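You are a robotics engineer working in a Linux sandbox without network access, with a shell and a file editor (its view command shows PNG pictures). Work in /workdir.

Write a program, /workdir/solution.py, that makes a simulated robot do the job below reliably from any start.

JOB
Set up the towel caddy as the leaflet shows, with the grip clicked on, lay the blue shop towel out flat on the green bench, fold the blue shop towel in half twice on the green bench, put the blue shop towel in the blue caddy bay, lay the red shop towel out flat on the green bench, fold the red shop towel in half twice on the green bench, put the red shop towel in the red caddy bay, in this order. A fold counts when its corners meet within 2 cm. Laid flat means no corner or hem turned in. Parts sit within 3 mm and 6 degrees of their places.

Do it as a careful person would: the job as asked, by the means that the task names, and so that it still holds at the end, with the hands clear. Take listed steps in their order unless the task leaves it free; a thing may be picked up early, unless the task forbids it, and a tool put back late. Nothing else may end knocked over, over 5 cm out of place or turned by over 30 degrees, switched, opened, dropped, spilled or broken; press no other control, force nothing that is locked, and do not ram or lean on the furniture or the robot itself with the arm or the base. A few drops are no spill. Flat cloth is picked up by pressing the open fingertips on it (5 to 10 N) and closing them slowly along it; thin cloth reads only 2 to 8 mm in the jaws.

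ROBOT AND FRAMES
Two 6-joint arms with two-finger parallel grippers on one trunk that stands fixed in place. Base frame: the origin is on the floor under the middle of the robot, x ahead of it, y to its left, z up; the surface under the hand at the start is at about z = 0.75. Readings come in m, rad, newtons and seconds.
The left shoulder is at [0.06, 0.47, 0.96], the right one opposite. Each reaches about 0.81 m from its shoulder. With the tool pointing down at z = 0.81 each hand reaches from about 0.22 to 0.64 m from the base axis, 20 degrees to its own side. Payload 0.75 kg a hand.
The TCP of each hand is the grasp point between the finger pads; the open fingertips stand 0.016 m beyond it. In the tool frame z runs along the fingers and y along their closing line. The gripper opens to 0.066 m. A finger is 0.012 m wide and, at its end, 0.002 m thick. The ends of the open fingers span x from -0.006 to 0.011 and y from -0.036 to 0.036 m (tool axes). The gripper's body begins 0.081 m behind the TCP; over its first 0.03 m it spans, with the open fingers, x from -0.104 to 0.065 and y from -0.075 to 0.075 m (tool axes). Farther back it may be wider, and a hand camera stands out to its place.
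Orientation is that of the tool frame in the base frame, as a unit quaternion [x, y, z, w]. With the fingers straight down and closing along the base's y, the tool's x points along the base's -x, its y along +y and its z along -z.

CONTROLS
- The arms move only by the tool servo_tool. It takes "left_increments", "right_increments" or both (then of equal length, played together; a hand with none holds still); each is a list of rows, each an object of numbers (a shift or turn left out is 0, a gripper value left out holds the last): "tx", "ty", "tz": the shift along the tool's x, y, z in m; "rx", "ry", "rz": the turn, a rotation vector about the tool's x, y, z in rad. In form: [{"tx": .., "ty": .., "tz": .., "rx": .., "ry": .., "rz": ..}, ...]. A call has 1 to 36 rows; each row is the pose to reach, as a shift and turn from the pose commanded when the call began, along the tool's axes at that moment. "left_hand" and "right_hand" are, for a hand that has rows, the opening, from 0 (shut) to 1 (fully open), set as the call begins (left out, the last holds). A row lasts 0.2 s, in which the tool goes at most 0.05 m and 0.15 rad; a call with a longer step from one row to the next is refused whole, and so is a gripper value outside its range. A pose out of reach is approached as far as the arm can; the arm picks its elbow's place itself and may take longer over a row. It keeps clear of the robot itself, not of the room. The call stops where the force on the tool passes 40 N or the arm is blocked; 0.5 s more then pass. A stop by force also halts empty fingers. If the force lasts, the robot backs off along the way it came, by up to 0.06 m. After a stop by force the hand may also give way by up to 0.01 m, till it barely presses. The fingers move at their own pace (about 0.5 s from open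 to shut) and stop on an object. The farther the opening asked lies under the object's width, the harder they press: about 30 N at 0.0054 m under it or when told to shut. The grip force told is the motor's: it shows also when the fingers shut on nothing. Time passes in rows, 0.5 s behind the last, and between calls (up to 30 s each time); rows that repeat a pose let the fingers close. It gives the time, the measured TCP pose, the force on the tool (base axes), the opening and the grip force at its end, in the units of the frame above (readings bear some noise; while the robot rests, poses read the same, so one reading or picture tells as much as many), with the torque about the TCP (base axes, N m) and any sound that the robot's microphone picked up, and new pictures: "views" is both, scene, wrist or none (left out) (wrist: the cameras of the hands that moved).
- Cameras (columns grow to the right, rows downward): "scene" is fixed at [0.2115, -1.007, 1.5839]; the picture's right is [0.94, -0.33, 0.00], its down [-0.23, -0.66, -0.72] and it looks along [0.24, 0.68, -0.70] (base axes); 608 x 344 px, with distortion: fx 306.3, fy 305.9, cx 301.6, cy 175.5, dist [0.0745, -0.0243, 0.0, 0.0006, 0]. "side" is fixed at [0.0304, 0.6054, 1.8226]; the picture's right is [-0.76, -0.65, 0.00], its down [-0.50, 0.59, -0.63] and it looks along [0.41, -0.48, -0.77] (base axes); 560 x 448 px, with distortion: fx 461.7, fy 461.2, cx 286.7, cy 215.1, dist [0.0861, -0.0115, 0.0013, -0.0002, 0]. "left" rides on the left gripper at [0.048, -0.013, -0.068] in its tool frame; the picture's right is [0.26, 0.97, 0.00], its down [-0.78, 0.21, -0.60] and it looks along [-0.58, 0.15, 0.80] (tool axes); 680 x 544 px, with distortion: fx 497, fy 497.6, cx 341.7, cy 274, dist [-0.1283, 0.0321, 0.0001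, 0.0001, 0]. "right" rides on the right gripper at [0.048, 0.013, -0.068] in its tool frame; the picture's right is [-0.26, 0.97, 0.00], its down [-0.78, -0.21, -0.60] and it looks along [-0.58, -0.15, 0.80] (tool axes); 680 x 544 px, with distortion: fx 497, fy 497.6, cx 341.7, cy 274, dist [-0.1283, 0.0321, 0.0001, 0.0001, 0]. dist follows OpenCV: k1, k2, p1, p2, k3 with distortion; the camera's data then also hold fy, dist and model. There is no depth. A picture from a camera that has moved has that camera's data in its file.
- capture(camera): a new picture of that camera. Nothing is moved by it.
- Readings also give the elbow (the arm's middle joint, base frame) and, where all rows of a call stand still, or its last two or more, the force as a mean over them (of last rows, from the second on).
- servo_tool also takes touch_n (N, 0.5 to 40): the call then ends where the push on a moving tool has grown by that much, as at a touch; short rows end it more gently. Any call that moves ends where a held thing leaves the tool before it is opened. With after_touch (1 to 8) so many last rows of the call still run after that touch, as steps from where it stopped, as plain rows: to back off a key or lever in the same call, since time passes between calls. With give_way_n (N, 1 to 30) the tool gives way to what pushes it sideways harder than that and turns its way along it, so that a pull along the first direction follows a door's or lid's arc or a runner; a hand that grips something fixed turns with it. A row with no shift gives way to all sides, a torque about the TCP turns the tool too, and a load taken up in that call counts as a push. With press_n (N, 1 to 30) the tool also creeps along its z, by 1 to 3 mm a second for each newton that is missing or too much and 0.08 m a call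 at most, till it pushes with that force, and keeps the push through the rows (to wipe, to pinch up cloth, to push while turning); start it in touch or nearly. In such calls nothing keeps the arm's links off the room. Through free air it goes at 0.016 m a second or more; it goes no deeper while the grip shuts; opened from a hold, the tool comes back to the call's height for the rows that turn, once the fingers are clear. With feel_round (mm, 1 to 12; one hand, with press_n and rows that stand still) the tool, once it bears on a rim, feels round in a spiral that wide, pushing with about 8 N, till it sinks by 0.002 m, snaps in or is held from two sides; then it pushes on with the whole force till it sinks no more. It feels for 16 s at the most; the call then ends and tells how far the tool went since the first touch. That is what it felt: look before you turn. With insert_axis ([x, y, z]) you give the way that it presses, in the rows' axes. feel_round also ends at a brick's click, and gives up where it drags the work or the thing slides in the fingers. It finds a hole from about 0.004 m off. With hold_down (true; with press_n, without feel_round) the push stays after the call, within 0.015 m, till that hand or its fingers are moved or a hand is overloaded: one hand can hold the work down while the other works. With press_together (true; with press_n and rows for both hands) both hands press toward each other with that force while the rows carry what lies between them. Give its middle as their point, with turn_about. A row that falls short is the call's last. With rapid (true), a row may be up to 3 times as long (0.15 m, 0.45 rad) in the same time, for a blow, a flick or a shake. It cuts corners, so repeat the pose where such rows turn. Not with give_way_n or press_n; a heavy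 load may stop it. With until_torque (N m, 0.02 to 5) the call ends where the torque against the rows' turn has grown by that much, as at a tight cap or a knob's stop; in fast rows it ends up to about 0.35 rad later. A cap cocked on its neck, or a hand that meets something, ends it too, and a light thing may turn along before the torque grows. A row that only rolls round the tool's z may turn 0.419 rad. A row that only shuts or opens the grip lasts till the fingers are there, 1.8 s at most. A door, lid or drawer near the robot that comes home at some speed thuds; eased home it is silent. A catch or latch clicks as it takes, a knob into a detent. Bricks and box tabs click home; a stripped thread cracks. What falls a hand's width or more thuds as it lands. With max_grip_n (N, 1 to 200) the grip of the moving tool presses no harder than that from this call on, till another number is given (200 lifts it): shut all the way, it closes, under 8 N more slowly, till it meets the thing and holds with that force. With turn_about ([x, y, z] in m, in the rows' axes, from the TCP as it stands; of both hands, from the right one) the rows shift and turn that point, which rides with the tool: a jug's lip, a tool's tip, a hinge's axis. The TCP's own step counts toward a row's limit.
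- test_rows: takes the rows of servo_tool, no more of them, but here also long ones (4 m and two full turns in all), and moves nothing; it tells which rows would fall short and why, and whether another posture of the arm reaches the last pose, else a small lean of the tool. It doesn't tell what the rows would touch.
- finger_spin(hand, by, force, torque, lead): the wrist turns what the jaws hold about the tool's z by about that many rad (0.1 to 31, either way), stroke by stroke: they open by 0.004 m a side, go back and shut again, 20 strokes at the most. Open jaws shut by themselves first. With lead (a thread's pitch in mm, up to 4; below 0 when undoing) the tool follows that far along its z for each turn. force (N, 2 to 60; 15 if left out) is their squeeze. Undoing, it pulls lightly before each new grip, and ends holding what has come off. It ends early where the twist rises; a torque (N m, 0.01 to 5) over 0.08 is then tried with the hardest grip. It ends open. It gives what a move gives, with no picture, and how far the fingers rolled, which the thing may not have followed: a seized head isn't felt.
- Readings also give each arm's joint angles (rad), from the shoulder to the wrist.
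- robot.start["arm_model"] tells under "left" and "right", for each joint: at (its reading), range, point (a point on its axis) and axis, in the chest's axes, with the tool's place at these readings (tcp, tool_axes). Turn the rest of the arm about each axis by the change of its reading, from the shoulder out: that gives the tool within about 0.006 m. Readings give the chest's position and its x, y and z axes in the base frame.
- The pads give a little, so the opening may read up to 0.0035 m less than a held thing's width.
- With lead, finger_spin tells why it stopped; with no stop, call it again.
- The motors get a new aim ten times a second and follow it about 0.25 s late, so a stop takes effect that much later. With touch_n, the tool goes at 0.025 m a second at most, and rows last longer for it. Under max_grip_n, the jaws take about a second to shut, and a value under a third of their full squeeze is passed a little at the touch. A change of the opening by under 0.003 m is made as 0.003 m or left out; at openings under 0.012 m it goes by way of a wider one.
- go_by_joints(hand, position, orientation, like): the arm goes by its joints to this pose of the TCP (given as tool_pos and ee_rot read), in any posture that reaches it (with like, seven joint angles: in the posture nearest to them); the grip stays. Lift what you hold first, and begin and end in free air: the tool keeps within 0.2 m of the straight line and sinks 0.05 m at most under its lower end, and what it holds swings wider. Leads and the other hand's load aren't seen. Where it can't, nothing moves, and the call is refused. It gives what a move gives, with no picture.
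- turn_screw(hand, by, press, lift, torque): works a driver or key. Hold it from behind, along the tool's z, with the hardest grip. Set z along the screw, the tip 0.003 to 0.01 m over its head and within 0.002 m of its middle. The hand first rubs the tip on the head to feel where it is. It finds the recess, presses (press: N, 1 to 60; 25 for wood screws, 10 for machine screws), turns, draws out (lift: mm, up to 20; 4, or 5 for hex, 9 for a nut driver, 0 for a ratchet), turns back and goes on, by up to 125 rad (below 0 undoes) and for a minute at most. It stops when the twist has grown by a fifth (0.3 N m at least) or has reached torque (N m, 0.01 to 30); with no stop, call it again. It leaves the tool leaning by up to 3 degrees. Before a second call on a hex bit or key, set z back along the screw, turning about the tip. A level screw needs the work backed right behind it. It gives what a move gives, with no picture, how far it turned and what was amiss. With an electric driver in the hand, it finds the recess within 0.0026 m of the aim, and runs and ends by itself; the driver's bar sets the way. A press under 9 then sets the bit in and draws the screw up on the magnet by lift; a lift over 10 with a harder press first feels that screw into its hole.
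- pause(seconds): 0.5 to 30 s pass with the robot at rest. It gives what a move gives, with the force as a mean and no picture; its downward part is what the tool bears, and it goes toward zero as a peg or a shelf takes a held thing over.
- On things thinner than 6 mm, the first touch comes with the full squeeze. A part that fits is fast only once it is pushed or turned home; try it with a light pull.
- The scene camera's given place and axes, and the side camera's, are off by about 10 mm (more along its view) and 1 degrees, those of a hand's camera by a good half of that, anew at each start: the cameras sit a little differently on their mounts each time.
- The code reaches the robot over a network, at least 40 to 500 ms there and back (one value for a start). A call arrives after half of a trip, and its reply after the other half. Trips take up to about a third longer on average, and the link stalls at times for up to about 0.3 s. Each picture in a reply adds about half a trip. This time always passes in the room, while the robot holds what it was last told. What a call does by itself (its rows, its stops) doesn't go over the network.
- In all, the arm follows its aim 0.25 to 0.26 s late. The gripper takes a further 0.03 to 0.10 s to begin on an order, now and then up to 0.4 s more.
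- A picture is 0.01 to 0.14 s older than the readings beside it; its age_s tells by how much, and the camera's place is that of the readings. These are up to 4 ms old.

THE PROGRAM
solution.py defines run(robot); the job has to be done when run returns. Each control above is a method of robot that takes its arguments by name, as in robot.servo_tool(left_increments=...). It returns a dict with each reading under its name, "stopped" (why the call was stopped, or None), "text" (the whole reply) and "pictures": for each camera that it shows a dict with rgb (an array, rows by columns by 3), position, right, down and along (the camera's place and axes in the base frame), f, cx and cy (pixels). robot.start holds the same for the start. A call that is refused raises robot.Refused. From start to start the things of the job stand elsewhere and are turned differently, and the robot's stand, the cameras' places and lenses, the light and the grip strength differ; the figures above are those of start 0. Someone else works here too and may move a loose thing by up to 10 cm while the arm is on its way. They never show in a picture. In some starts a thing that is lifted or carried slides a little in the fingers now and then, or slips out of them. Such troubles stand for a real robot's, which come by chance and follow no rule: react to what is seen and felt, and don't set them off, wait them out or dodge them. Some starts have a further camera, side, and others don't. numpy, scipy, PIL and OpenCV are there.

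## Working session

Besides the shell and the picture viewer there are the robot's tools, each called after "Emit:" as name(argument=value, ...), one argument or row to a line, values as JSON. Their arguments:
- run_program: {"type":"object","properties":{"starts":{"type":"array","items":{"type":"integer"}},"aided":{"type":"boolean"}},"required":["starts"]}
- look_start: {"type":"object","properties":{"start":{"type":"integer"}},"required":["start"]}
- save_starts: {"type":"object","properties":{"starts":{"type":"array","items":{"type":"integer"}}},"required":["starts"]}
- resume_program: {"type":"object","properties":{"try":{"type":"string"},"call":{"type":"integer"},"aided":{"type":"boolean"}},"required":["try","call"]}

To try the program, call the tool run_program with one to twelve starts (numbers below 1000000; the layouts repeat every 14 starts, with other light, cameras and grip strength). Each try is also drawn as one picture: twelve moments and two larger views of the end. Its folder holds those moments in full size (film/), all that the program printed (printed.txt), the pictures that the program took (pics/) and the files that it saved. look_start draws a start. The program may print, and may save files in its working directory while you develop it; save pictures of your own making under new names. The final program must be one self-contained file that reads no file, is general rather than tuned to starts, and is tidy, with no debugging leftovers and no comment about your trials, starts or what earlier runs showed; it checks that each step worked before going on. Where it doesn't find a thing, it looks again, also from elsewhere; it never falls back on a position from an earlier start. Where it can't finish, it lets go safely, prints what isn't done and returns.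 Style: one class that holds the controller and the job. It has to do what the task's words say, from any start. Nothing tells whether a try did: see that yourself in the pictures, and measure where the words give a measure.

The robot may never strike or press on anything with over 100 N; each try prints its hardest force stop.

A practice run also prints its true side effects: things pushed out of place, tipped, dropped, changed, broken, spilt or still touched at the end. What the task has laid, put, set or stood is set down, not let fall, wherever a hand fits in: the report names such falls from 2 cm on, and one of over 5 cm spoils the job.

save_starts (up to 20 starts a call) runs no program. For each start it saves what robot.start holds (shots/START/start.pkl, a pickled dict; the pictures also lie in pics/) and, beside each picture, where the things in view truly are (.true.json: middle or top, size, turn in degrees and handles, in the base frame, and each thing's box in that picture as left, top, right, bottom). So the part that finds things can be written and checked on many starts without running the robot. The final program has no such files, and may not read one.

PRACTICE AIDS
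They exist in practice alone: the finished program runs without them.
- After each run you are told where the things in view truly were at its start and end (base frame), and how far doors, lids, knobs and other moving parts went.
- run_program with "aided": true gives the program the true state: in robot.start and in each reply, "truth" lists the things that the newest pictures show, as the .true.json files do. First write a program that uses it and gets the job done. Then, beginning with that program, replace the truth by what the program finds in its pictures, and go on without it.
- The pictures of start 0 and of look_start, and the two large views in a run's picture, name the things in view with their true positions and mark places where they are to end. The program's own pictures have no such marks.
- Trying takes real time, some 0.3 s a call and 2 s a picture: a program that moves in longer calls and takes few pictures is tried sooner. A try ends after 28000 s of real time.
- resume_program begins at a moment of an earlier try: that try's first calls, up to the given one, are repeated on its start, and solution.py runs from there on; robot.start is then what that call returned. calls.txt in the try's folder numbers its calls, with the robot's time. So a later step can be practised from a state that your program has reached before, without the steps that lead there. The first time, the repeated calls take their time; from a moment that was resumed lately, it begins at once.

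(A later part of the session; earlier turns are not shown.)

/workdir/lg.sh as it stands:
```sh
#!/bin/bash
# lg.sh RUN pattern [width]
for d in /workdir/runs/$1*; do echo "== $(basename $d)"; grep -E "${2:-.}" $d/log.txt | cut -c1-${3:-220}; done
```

```bash
cd /workdir && wc -l src/*.py && ./lg.sh 042 'RESULT|Error|plan' 200
```

```text
  180 src/p0_head.py
   76 src/p1_init.py
  184 src/p2_motion.py
  199 src/p3_vision.py
  115 src/p4_calib.py
  276 src/p5_caddy.py
  105 src/p6_towel_vision.py
  362 src/p7_towel.py
 1497 total
== 042_start15
[135 249s] RESULT 1 ['M'] [[21, 27], [22, 24]]
[178 326s] RESULT 2 ['M'] [43, 44]
[208 374s] RESULT 3 [27, 28]
== 042_start16
[135 233s] RESULT 1 ['M'] [[30, 31], [16, 16]]
[135 233s] plan -1.5 [None, None]
[153 264s] plan -0.0372 [[0.6, 0.65], [0.6, 0.65]]
[179 304s] RESULT 2 ['H', 0.042, 0.024] [51, 51]
[208 346s] RESULT 3 [53, 53]
== 042_start17
[135 205s] RESULT 1 ['M'] [[48, 48], [78, 78]]
[135 205s] plan 1.4 [None, [0.65, 0.4]]
[153 232s] plan 0.082 [[0.55, 0.55], [0.55, 0.55]]
    raise JobError(f"the {hand} hand cannot reach {np.round(pose[0], 2)}")
job.JobError: the left hand cannot reach [0.52 0.01 0.78]
== 042_start19
[110 183s] plan 0.00662 [[0.25, 0.2], [0.2, 0.2]]
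[136 222s] RESULT 1 ['H', 0.042, 0.024] [[19, 24], [16, 21]]
[136 222s] plan -1.6 [None, None]
[154 252s] plan -0.0496 [[0.6, 0.65], [0.6, 0.65]]
[180 290s] RESULT 2 ['H', 0.042, 0.024] [108, 108]
[209 331s] RESULT 3 [38, 38]
== 042_start20
[110 174s] plan 0.000837 [[0.3, 0.2], [0.2, 0.2]]
[136 211s] RESULT 1 ['H', 0.042, 0.024] [[21, 26], [8, 17]]
[179 277s] RESULT 2 ['M'] [15, 22]
[202 311s] RESULT 3 [15, 22]
== 042_start21
[110 180s] plan -0.00199 [[0.25, 0.2], [0.2, 0.2]]
[136 219s] RESULT 1 ['H', 0.03, 0.02] [[14, 22], [7, 14]]
[136 219s] plan 1.6 [None, None]
[154 248s] plan 0.0507 [[0.65, 0.7], [0.65, 0.65]]
[180 286s] RESULT 2 ['H', 0.03, 0.02] [47, 52]
[209 327s] RESULT 3 [23, 31]
== 042_start22
[110 209s] plan -0.0353 [[0.3, 0.35], [0.3, 0.35]]
[136 251s] RESULT 1 ['H', 0.056, 0.026] [[51, 52], [227, 227]]
[136 251s] plan 1.2 [None, None]
[154 284s] plan -2.9 [None, None]
[172 322s] plan 0.139 [None, [0.55, 0.6]]
[190 352s] RESULT 2 ['H', 0.05, 0.026] [266, 266]
[219 401s] RESULT 3 [255, 255]
== 042_start23
[110 163s] plan 0.0268 [[0.3, 0.2], [0.2, 0.2]]
[136 198s] RESULT 1 ['H', 0.016, 0.015] [[17, 26], [13, 22]]
[136 198s] plan 1.6 [None, None]
[154 224s] plan 0.0329 [[0.7, 0.7], [0.7, 0.7]]
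[180 260s] RESULT 2 ['H', 0.042, 0.024] [24, 26]
[209 297s] RESULT 3 [28, 30]
== 042_start26
[110 186s] plan 0.0235 [[0.5, 0.3], [0.35, 0.35]]
    raise JobError(f"the {hand} hand cannot reach {np.round(pose[0], 2)}")
job.JobError: the left hand cannot reach [0.55 0.07 0.77]
== 042_start27
[135 231s] RESULT 1 ['M'] [[10, 16], [6, 6]]
[185 311s] RESULT 2 ['M'] [33, 33]
[215 355s] RESULT 3 [19, 21]
```

```bash
cd /workdir && cat src/p0_head.py src/p1_init.py src/p2_motion.py
```

```text
"""Sets up the towel caddy, then flattens, folds and stows the two shop towels.

World coordinates are the robot's base frame. The caddy's frame has its origin on the bench
under the caddy's middle, u along the caddy toward the RED bay, v to the left and z up.
A pose is a pair (position, rotation matrix).
"""
import itertools
from types import SimpleNamespace

import cv2
import numpy as np
from scipy import ndimage
from scipy.optimize import least_squares
from scipy.spatial.transform import Rotation

HANDS = ("left", "right")
UP = np.array([0.0, 0.0, 1.0])
BENCH_Z = 0.75
JAW = 0.066                      # full opening
FINGERTIP = np.array([0.0039, 0.0, 0.0155])

# Arm: the six live joints among the seven readings, and how stiffly their motors hold (N m/rad).
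JOINTS = [0, 1, 3, 4, 5, 6]
STIFFNESS = np.array([80.0, 135.0, 200.0, 30.0, 60.0, 12.0])
ROW_TIME, ROW_SHIFT, ROW_TURN, MAX_ROWS = 0.2, 0.049, 0.147, 36

# Where the hands wait, and their views of the caddy for calibration: the TCP's offset from the
# caddy's middle (m), then yaw, pitch and roll (degrees).
PARKED = {"left": (0.27, 0.40, 1.05), "right": (0.27, -0.45, 1.08)}
CADDY_VIEWS = {
    "right": [(0.04, -0.08, 0.21, 85, 12, 10), (0.01, -0.08, 0.22, 70, -5, 35), (-0.09, 0.12, 0.25, 70, -40, -35),
              (-0.18, 0.04, 0.19, 5, 35, 10), (-0.09, 0.23, 0.20, -30, 30, -35), (-0.01, 0.14, 0.19, -55, 0, -35),
              (0.06, -0.03, 0.34, -110, -40, -25), (-0.14, -0.01, 0.24, -105, -35, 40)],
    "left": [(0.03, 0.48, 0.22, -120, 40, 35), (-0.10, 0.46, 0.38, -125, 10, 50), (-0.15, 0.33, 0.29, -120, -25, 40),
             (-0.01, 0.39, 0.19, -60, 40, -50), (-0.13, 0.27, 0.27, 0, -35, -50), (-0.13, 0.38, 0.24, 0, -10, -50)]}

# How far the joints' zeros, the camera's place and turn and the shoulder's place and tilt may be off.
CALIBRATION_SPREAD = [0.015] * 3 + [0.06, 0.04, 0.04] + [0.01] * 3 + [0.015] * 3 + [0.005, 0.005, 0.002] + [0.006] * 2

# The caddy, in its own frame.
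CADDY_U, CADDY_V, RIM, FLOOR = 0.206, 0.101, 0.045, 0.006
LABELS = {"red": 0.094, "blue": -0.100}
SPARE_SLOT = (0.190, 0.0, FLOOR)

# Looks at the caddy: the place (u, v), the camera's distance and the hand's yaw and pitch (degrees).
SURVEYS = [[(0.10, 0, 0.30, 0, -5), (-0.04, 0, 0.30, 0, -50), (-0.10, 0, 0.28, 0, -28)],
           [(0.08, 0, 0.33, 90, -20), (-0.08, 0, 0.33, 90, -20), (0, 0, 0.33, -80, -20), (0.16, 0, 0.25, 0, -15)],
           [(0, 0, 0.36, 0, -30), (-0.1, 0.2, 0.33, 0, -25), (0.12, 0.2, 0.33, 0, -10), (-0.1, -0.17, 0.3, 0, -25),
            (0.1, -0.17, 0.3, 0, -10)]]
STANDING = [0.01, 0.01, 0.0002, 0.002, 0.002, 0.1]      # how far a standing part may be from a guess

# The parts, in the leaflet's order. Each is a plate across the caddy with its origin in the middle of
# its foot: half of its outline (v, z), its thickness and how its edges are rounded. hold is the height
# of the fingertips on it and entry its height over the seat where it first meets the caddy. It goes in
# leaning toward +u or -u, so that one edge catches while it slides in from beside its place.
CLIP = dict(outline=[(0.025, 0), (0.025, 0.040)], thick=0.015, rounded=0.0005, hold=0.029, by_ends=True,
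            entry=0.030, notch=0.008, feel=2, push=8)
DIVIDER = SimpleNamespace(
    name="divider", colour="brown", outline=[(0.094, 0), (0.094, 0.039), (0.045, 0.060), (0.030, 0.060), (0.030, 0.072)],
    thick=0.008, rounded=0.0, hold=0.050, by_ends=False, pitch=0.0, seat=(0, 0, FLOOR), pause=0.05, entry=0.039,
    notch=0.0, lean=0.26, beside=-0.0025, feel=4, push=4, view=(0.0, 0, 0.27, 0, 5))
GRIP = SimpleNamespace(
    name="grip", colour="grey", outline=[(0.042, 0), (0.042, 0.026)], thick=0.020, rounded=0.003, hold=0.010,
    by_ends=False, pitch=0.0, seat=(0, 0, 0.066), pause=0.0, entry=0.012, notch=0.0, lean=-0.26, beside=-0.003,
    feel=4, push=28, view=(0.02, 0, 0.27, 0, 5))
PARTS = [DIVIDER, GRIP,
         SimpleNamespace(name="red clip", colour="red", pitch=0.1, seat=(0.203, 0, 0.015), pause=-0.17, lean=-0.26,
                         beside=-0.003, view=(0.15, 0, 0.22, 0, 0), **CLIP),
         SimpleNamespace(name="blue clip", colour="blue", pitch=-0.3, seat=(-0.203, 0, 0.015), pause=0.0, lean=0.26,
                         beside=0.003, view=(-0.15, 0, 0.22, 170, 0), **CLIP)]

# The towels: their side, and the middle of the place where they are laid out and folded.
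SIDE = 0.278
WORK = np.array([0.415, -0.015, BENCH_Z])
TOWEL_PLACES = [(0.40, 0.25), WORK[:2], (0.62, 0.05), (0.62, 0.38), (0.28, 0.42), (0.40, -0.38)]
TOWEL_VIEWS = [("right", (0.3, -0.45)), ("left", (0.3, 0.45)), ("left", (-0.5, 0.0))]
INSET = 0.016                    # from a towel's side to the hand on its hem

# The way of a hem that is lifted and laid away from the robot (x, height), and that of a towel
# that hangs from its middle and is drawn down (run and height, as shares of the hanging length).
LIFT = [(0.33, 0.22), (0.27, 0.31), (0.235, 0.30)]
LAY = [(0.235, 0.27), (0.285, 0.25), (0.345, 0.22), (0.405, 0.16), (0.46, 0.085), (0.50, 0.035), (0.54, 0.006)]
DRAPE = [(0.0, 1.15), (0.16, 1.02), (0.56, 0.93), (0.97, 0.81), (1.33, 0.6), (1.69, 0.32), (1.97, 0.06)]
TUNE = SimpleNamespace(smooth=2, bites=(0.030, 0.066), insets=(0.020, 0.020), ways=[(-1, 0.0, 0.515), (-1, 0.0, 0.50)],
                       scoop=0.054, tilt=0.05, force=4, release=0.6, steps=12, passes=1)

# The way of a folded towel's spine over the caddy's left side into a bay (v, z), and the looks at the bays.
STOW = [(0.17, 0.15), (0.12, 0.125), (0.06, 0.105), (0.025, 0.08), (-0.005, 0.045), (-0.022, 0.014)]
BAY_VIEWS = {colour: [(u, 0, 0.33, 90, -35), (u, 0, 0.33, -135, -35)] for colour, u in LABELS.items()}


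class JobError(Exception):
    """A step could not be finished."""


def turn(vector):
    """Rotation matrix of a rotation vector."""
    return cv2.Rodrigues(np.asarray(vector, float))[0]


def turn_of(matrix):
    """Rotation vector of a rotation matrix."""
    return Rotation.from_matrix(matrix).as_rotvec()


def unit(vector):
    vector = np.asarray(vector, float)
    return vector / (np.linalg.norm(vector, axis=-1, keepdims=True) + 1e-12)


def wrap(angle):
    return (angle + np.pi) % (2 * np.pi) - np.pi


def heading(angle):
    return np.array([np.cos(angle), np.sin(angle), 0.0])


def bearing(vector):
    return float(np.arctan2(vector[1], vector[0]))


def at(point, height):
    """The point above the bench at this height."""
    return np.array([point[0], point[1], BENCH_Z + height])


def hand_down(yaw, pitch=0.0, roll=0.0):
    """Fingers down, the camera looking toward yaw; pitch leans them ahead, roll to the left."""
    return turn([0, 0, yaw]) @ turn([0, -pitch, 0]) @ turn([roll, 0, 0]) @ np.diag([-1.0, 1.0, -1.0])


def fingertips_at(point, rotation):
    """The tool's pose that puts the fingertips at the point."""
    return np.asarray(point, float) - rotation @ FINGERTIP, rotation


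def fingertips_of(pose):
    return pose[0] + pose[1] @ FINGERTIP


def fingertips_over(point, rotation, height=0.0):
    """The tool's pose with the fingertips over the point and their lowest corner at this height."""
    return fingertips_at(at(point, height + 0.005 * abs(rotation[2, 0])), rotation)


def body_of(pose):
    """The corners of a box round the gripper's body."""
    return pose[0] + np.array(list(itertools.product((-0.105, 0.07), (-0.075, 0.075), (-0.081, -0.14)))) @ pose[1].T


def placed(u=0.0, v=0.0, z=0.0):
    return np.array([u, v, z], float), np.eye(3)


def raised(pose, height):
    return pose[0] + height * UP, pose[1]


def compose(a, b):
    return a[0] + a[1] @ b[0], a[1] @ b[1]


def invert(a):
    return -a[1].T @ a[0], a[1].T


def blend(a, b, share):
    return a[0] + share * (b[0] - a[0]), turn(share * turn_of(b[1] @ a[1].T)) @ a[1]


def nudge(pose, step):
    """The pose shifted and turned in place by a six-vector in the outer frame."""
    return pose[0] + step[:3], turn(step[3:]) @ pose[1]


def gap(a, b):
    """The six-vector that nudges pose a into pose b."""
    return np.r_[b[0] - a[0], turn_of(b[1] @ a[1].T)]


def project(view, camera, points):
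    """Pixels of points, for the view's lens at this camera pose."""
    local = (np.reshape(points, (-1, 3)) - camera[0]) @ camera[1]
    x, y = local[:, :2].T / np.maximum(local[:, 2], 1e-3)
    r2 = np.minimum(x * x + y * y, 2.0)
    k1, k2, p1, p2 = view.dist[:4]
    radial = 1 + k1 * r2 + k2 * r2 * r2
    bent = np.c_[x * radial + 2 * p1 * x * y + p2 * (r2 + 2 * x * x),
                 y * radial + p1 * (r2 + 2 * y * y) + 2 * p2 * x * y]
    return bent * view.lens.diagonal()[:2] + view.lens[:2, 2]


def rays(view, pixels):
    """World directions of pixels."""
    flat = cv2.undistortPoints(np.reshape(pixels, (-1, 1, 2)).astype(float), view.lens, view.dist)[:, 0]
    return np.c_[flat, np.ones(len(flat))] @ view.camera[1].T


def on_level(view, pixels, height):
    """Where pixels lie if they are at this height over the bench."""
    way = rays(view, pixels)
    return view.camera[0] + way * ((BENCH_Z + height - view.camera[0][2]) / way[:, 2:])


def sample(image, pixels):
    """The values of an image or a mask at pixels (a two-dimensional array of them), zero outside."""
    pixels = pixels.astype(np.float32)
    values = cv2.remap(image, pixels[..., 0], pixels[..., 1], cv2.INTER_LINEAR, borderValue=0)
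    return values / np.float32(255 if image.ndim == 2 else 1)


def grid(low, high, step, height=0.0):
    """Points over the bench: rows run along x, columns along y."""
    x, y = np.meshgrid(np.arange(low[0], high[0], step), np.arange(low[1], high[1], step), indexing="ij")
    return np.dstack([x, y, np.full_like(x, BENCH_Z + height)])


def pixels_of(view, points):
    """The pixels of a grid of world points; those behind the camera lie far outside."""
    pixels = project(view, view.camera, points).reshape(*points.shape[:-1], 2)
    local = (points - view.camera[0]) @ view.camera[1]
    pixels[np.linalg.norm(local[..., :2], axis=-1) > 1.3 * local[..., 2]] = -100
    return pixels


def chroma(rgb, blur=0.8):
    """Log red/green, log blue/green and brightness."""
    image = cv2.GaussianBlur(rgb.astype(np.float32), (0, 0), blur) + 2
    return np.log(image[..., 0] / image[..., 1]), np.log(image[..., 2] / image[..., 1]), image.max(2)


def edge(start, end, outward, inside, outside, spacing=0.004):
    """A straight edge of a model, between two kinds of colour."""
    start, end = np.array(start, float), np.array(end, float)
    length = np.linalg.norm(end - start)
    along = np.linspace(0.0015, length - 0.0015, max(3, int(length / spacing)))
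    return SimpleNamespace(points=start + along[:, None] * unit(end - start), tangent=unit(end - start),
                           outward=np.array(outward, float), inside=inside, outside=outside)


class TowelJob:
    """The controller of both arms and the job they do."""

    def __init__(self, robot):
        self.robot = robot
        self.state = robot.start
        self.arms = {hand: self.make_arm(hand) for hand in HANDS}
        for hand, arm in self.arms.items():
            picture = robot.start["pictures"][hand]
            arm.command = arm.goal = self.read_pose(hand)
            arm.mount = arm.read_mount = compose(invert(arm.goal), self.read_camera(picture))
            arm.gains = self.white_balance(picture["rgb"])
        self.caddy = self.held = None
        self.chance = np.random.default_rng(0)

    # ------------------------------------------------------------------ kinematics

    def make_arm(self, hand):
        start = self.robot.start
        model = start["arm_model"][hand]
        chest, axes = np.array(start["chest position"]), np.array(start["chest axes"]).T
        limits = np.array(model["range"])[JOINTS]
        tool = Rotation.from_matrix(axes @ np.array(model["tool_axes"]).T).as_matrix()
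        return SimpleNamespace(
            home=np.array(model["at"])[JOINTS], low=limits[:, 0], high=limits[:, 1],
            points=chest + np.array(model["point"])[JOINTS] @ axes.T,
            axes=unit(np.array(model["axis"])[JOINTS] @ axes.T),
            tool=(chest + axes @ np.array(model["tcp"]), tool),
            offset=np.zeros(6), base=(np.zeros(3), np.eye(3)), way=np.zeros(6), opening=1.0, lost=True)

    def forward(self, hand, q):
        """The tool's pose and Jacobian at these joint angles."""
        arm = self.arms[hand]
        (shift, rotation), axes, points = arm.base, [], []
        for axis, point, angle in zip(arm.axes, arm.points, q - arm.home):
            axes.append(rotation @ axis)
            points.append(rotation @ point + shift)
            rotation = rotation @ turn(axis * angle)
            shift = points[-1] - rotation @ point
        pose = compose((shift, rotation), arm.tool)
        axes = np.array(axes)
        return pose, np.vstack([np.cross(axes, pose[0] - np.array(points)).T, axes.T])

    def inverse(self, hand, pose, seed):
        """Joint angles near the seed for this pose, and how far they miss it."""
        q = np.array(seed, float)
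        for _ in range(40):
            now, jacobian = self.forward(hand, q)
            miss = gap(now, pose)
            if np.abs(miss).max() < 1e-5:
                break
            step = np.linalg.solve(jacobian.T @ jacobian + 1e-5 * np.eye(6), jacobian.T @ miss)
            q += step * min(1.0, 0.4 / np.abs(step).max())
        return q, np.abs(miss).max()

    def posture(self, hand, pose, margin=0.06):
        """Elbow-up joint angles for this pose, or None where it is not comfortably in reach."""
        arm = self.arms[hand]
        side = np.sign(arm.axes[0][2])
        wrist = pose[0] - 0.2 * pose[1][:, 2] - arm.points[1]
        if np.linalg.norm(wrist) > 0.6 - margin / 8:
            return None
        azimuth = bearing(wrist)
        roll = wrap(azimuth - bearing(turn([0, 0, -np.pi / 2]) @ pose[1][:, 1]))
        q, miss = self.inverse(hand, pose, [side * azimuth, 0.3, 1.6, 0.0, 1.3, side * roll])
        inside = (q > arm.low + margin).all() and (q < arm.high - margin).all()
        return q if miss < 1e-4 and inside and q[4] > 0.25 else None

    def read_pose(self, hand):
        rotation = Rotation.from_quat(self.state[hand + "_ee_rot"]).as_matrix()
        return compose(self.arms[hand].base, (np.array(self.state[hand + "_tool_pos"]), rotation))

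    def joints(self, hand):
        """The true joint angles: the motors' readings plus their calibrated offsets."""
        seed = np.array(self.state[hand + "_joint angles"])[JOINTS]
        return self.inverse(hand, self.read_pose(hand), seed)[0] + self.arms[hand].offset

    def pose(self, hand):
        return self.forward(hand, self.joints(hand))[0]

    def width(self, hand):
        return self.state[hand + "_gripper_width"]

    # ---------------------------------------------------------------------- motion

    @staticmethod
    def lag(q, way):
        """How far each joint rests from its command after moving that way (sag and friction)."""
        upper, fore, tool = np.sin([q[1] + 0.197, q[1] + q[2], q[1] + q[2] + q[4]])
        rising = [-2.8, -13.8 + 8.9 * upper + 13.5 * fore + 4.9 * tool, -1.0, -2.3, -4.6, -2.9]
        falling = [2.8, 9.5 + 26.4 * upper + 19.2 * fore + 5.1 * tool, 14.5, 2.3, 3.0, 2.9]
        return (np.array(rising) * (1 + way) + np.array(falling) * (1 - way)) / 2000

    def commands(self, hand, path, forces):
        """Poses to command so that the soft arm follows the path and pushes with the forces."""
        arm = self.arms[hand]
        q = anchor = self.joints(hand)
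        way, poses = arm.way.copy(), []
        for pose, force in zip(path, forces):
            q, miss = self.inverse(hand, pose, q)
            if miss > 1e-3 or (q < arm.low).any() or (q > arm.high).any():
                raise JobError(f"the {hand} hand cannot reach {np.round(pose[0], 2)}")
            moved = np.abs(q - anchor) > 0.0008
            way[moved], anchor = np.sign(q - anchor)[moved], np.where(moved, q, anchor)
            bend = self.forward(hand, q)[1][:3].T @ force / STIFFNESS
            poses.append(self.forward(hand, q - arm.offset - self.lag(q, way) + bend)[0])
        return poses, way

    def servo(self, commands, grip=None, **options):
        """Plays commanded poses, as many for each hand. Returns why it stopped early, if it did."""
        queue = [{hand: self.arms[hand].command for hand in commands}]
        for poses in zip(*commands.values()):
            last, row = queue[-1], dict(zip(commands, poses))
            steps = [gap(last[hand], row[hand]) for hand in commands]
            parts = int(max(max(np.linalg.norm(s[:3]) / ROW_SHIFT, np.linalg.norm(s[3:]) / ROW_TURN)
                            for s in steps) / (2.9 if options.get("rapid") else 1)) + 1
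            queue += [{hand: blend(last[hand], row[hand], k / parts) for hand in commands}
                      for k in range(1, parts + 1)]
        for first in range(1, len(queue), MAX_ROWS):
            rows, call = queue[first:first + MAX_ROWS], dict(options)
            for hand in commands:
                arm = self.arms[hand]
                shifts = [compose(invert(arm.command), row[hand]) for row in rows]
                call[hand + "_increments"] = [
                    dict(zip(("tx", "ty", "tz", "rx", "ry", "rz"), map(float, (*p, *turn_of(r)))))
                    for p, r in shifts]
                if grip and hand in grip:
                    call[hand + "_hand"] = arm.opening = float(np.clip(grip[hand], 0, 1))
            self.state = self.robot.servo_tool(**call)
            for hand in commands:
                self.arms[hand].command = rows[-1][hand]
            stopped = self.state["stopped"] or next(
                (news for news in ("out of reach", "commanded pose") if news in self.state["text"]), None)
            if stopped:
                for hand in commands:
                    self.arms[hand].lost = True
                return stopped
        return None

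    def jump(self, hand, pose, q=None):
        """Goes by the joints through free air; this also makes the commanded pose known again."""
        arm = self.arms[hand]
        q = self.posture(hand, pose, 0.02) if q is None else q
        if q is None:
            raise JobError(f"the {hand} hand cannot reach {np.round(pose[0], 2)}")
        way = q - self.joints(hand)
        way = np.sign(way) * (np.abs(way) > 0.003)
        motors = q - arm.offset - self.lag(q, way)
        command = self.forward(hand, motors)[0]
        position, rotation = compose(invert(arm.base), command)
        self.state = self.robot.go_by_joints(
            hand=hand, position=position.tolist(), orientation=Rotation.from_matrix(rotation).as_quat().tolist(),
            like=np.insert(motors, 2, 0.0).tolist())
        arm.command, arm.goal, arm.way, arm.lost = command, pose, way, False

    def try_jump(self, hand, pose):
        """Jumps to the pose if there is a way, and tells whether there was."""
        try:
            self.jump(hand, pose)
        except (JobError, self.robot.Refused):
            return False
        return True

    def follow(self, paths, grip=None, forces=None, **options):
        """Follows one pose a row with each hand. Returns why it stopped early, if it did."""
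        commands = {}
        for hand, path in paths.items():
            arm = self.arms[hand]
            if arm.lost:
                self.jump(hand, self.pose(hand), self.joints(hand))
            push = (forces or {}).get(hand, np.zeros(3))
            commands[hand], arm.way = self.commands(hand, path, np.broadcast_to(push, (len(path), 3)))
            arm.goal = path[-1]
        return self.servo(commands, grip, **options)

    def move(self, routes, speed=0.2, rest=0, **options):
        """Eases each hand through its waypoints (poses, or points at the same orientation)."""
        legs = {}
        for hand, route in routes.items():
            legs[hand] = [self.pose(hand)]
            facing = self.arms[hand].goal[1]
            for stop in route if isinstance(route, list) else [route]:
                facing = stop[1] if isinstance(stop, tuple) else facing
                legs[hand].append(stop if isinstance(stop, tuple) else (np.array(stop, float), facing))
        times = np.max([[max(np.linalg.norm(step[:3]) / speed, np.linalg.norm(step[3:]) / 0.62, 0.01)
                         for step in map(gap, leg[:-1], leg[1:])] for leg in legs.values()], axis=0)
        marks = np.r_[0, np.cumsum(times)]
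        count = int(np.ceil(marks[-1] / ROW_TIME)) + 1
        pace = np.minimum(1, np.minimum(np.arange(count) + 0.6, np.arange(count, 0, -1) - 0.4))
        places = np.interp(np.cumsum(pace) / pace.sum() * marks[-1], marks, np.arange(len(marks)))
        paths = {hand: [blend(leg[k], leg[k + 1], place - k)
                        for place in places for k in [min(int(place), len(leg) - 2)]] + [leg[-1]] * rest
                 for hand, leg in legs.items()}
        return self.follow(paths, **options)

    def hold(self, hands, rows=1, **options):
        """Keeps the commanded poses for some rows, as while the fingers move."""
        return self.servo({hand: [self.arms[hand].command] * rows for hand in hands}, **options)
```

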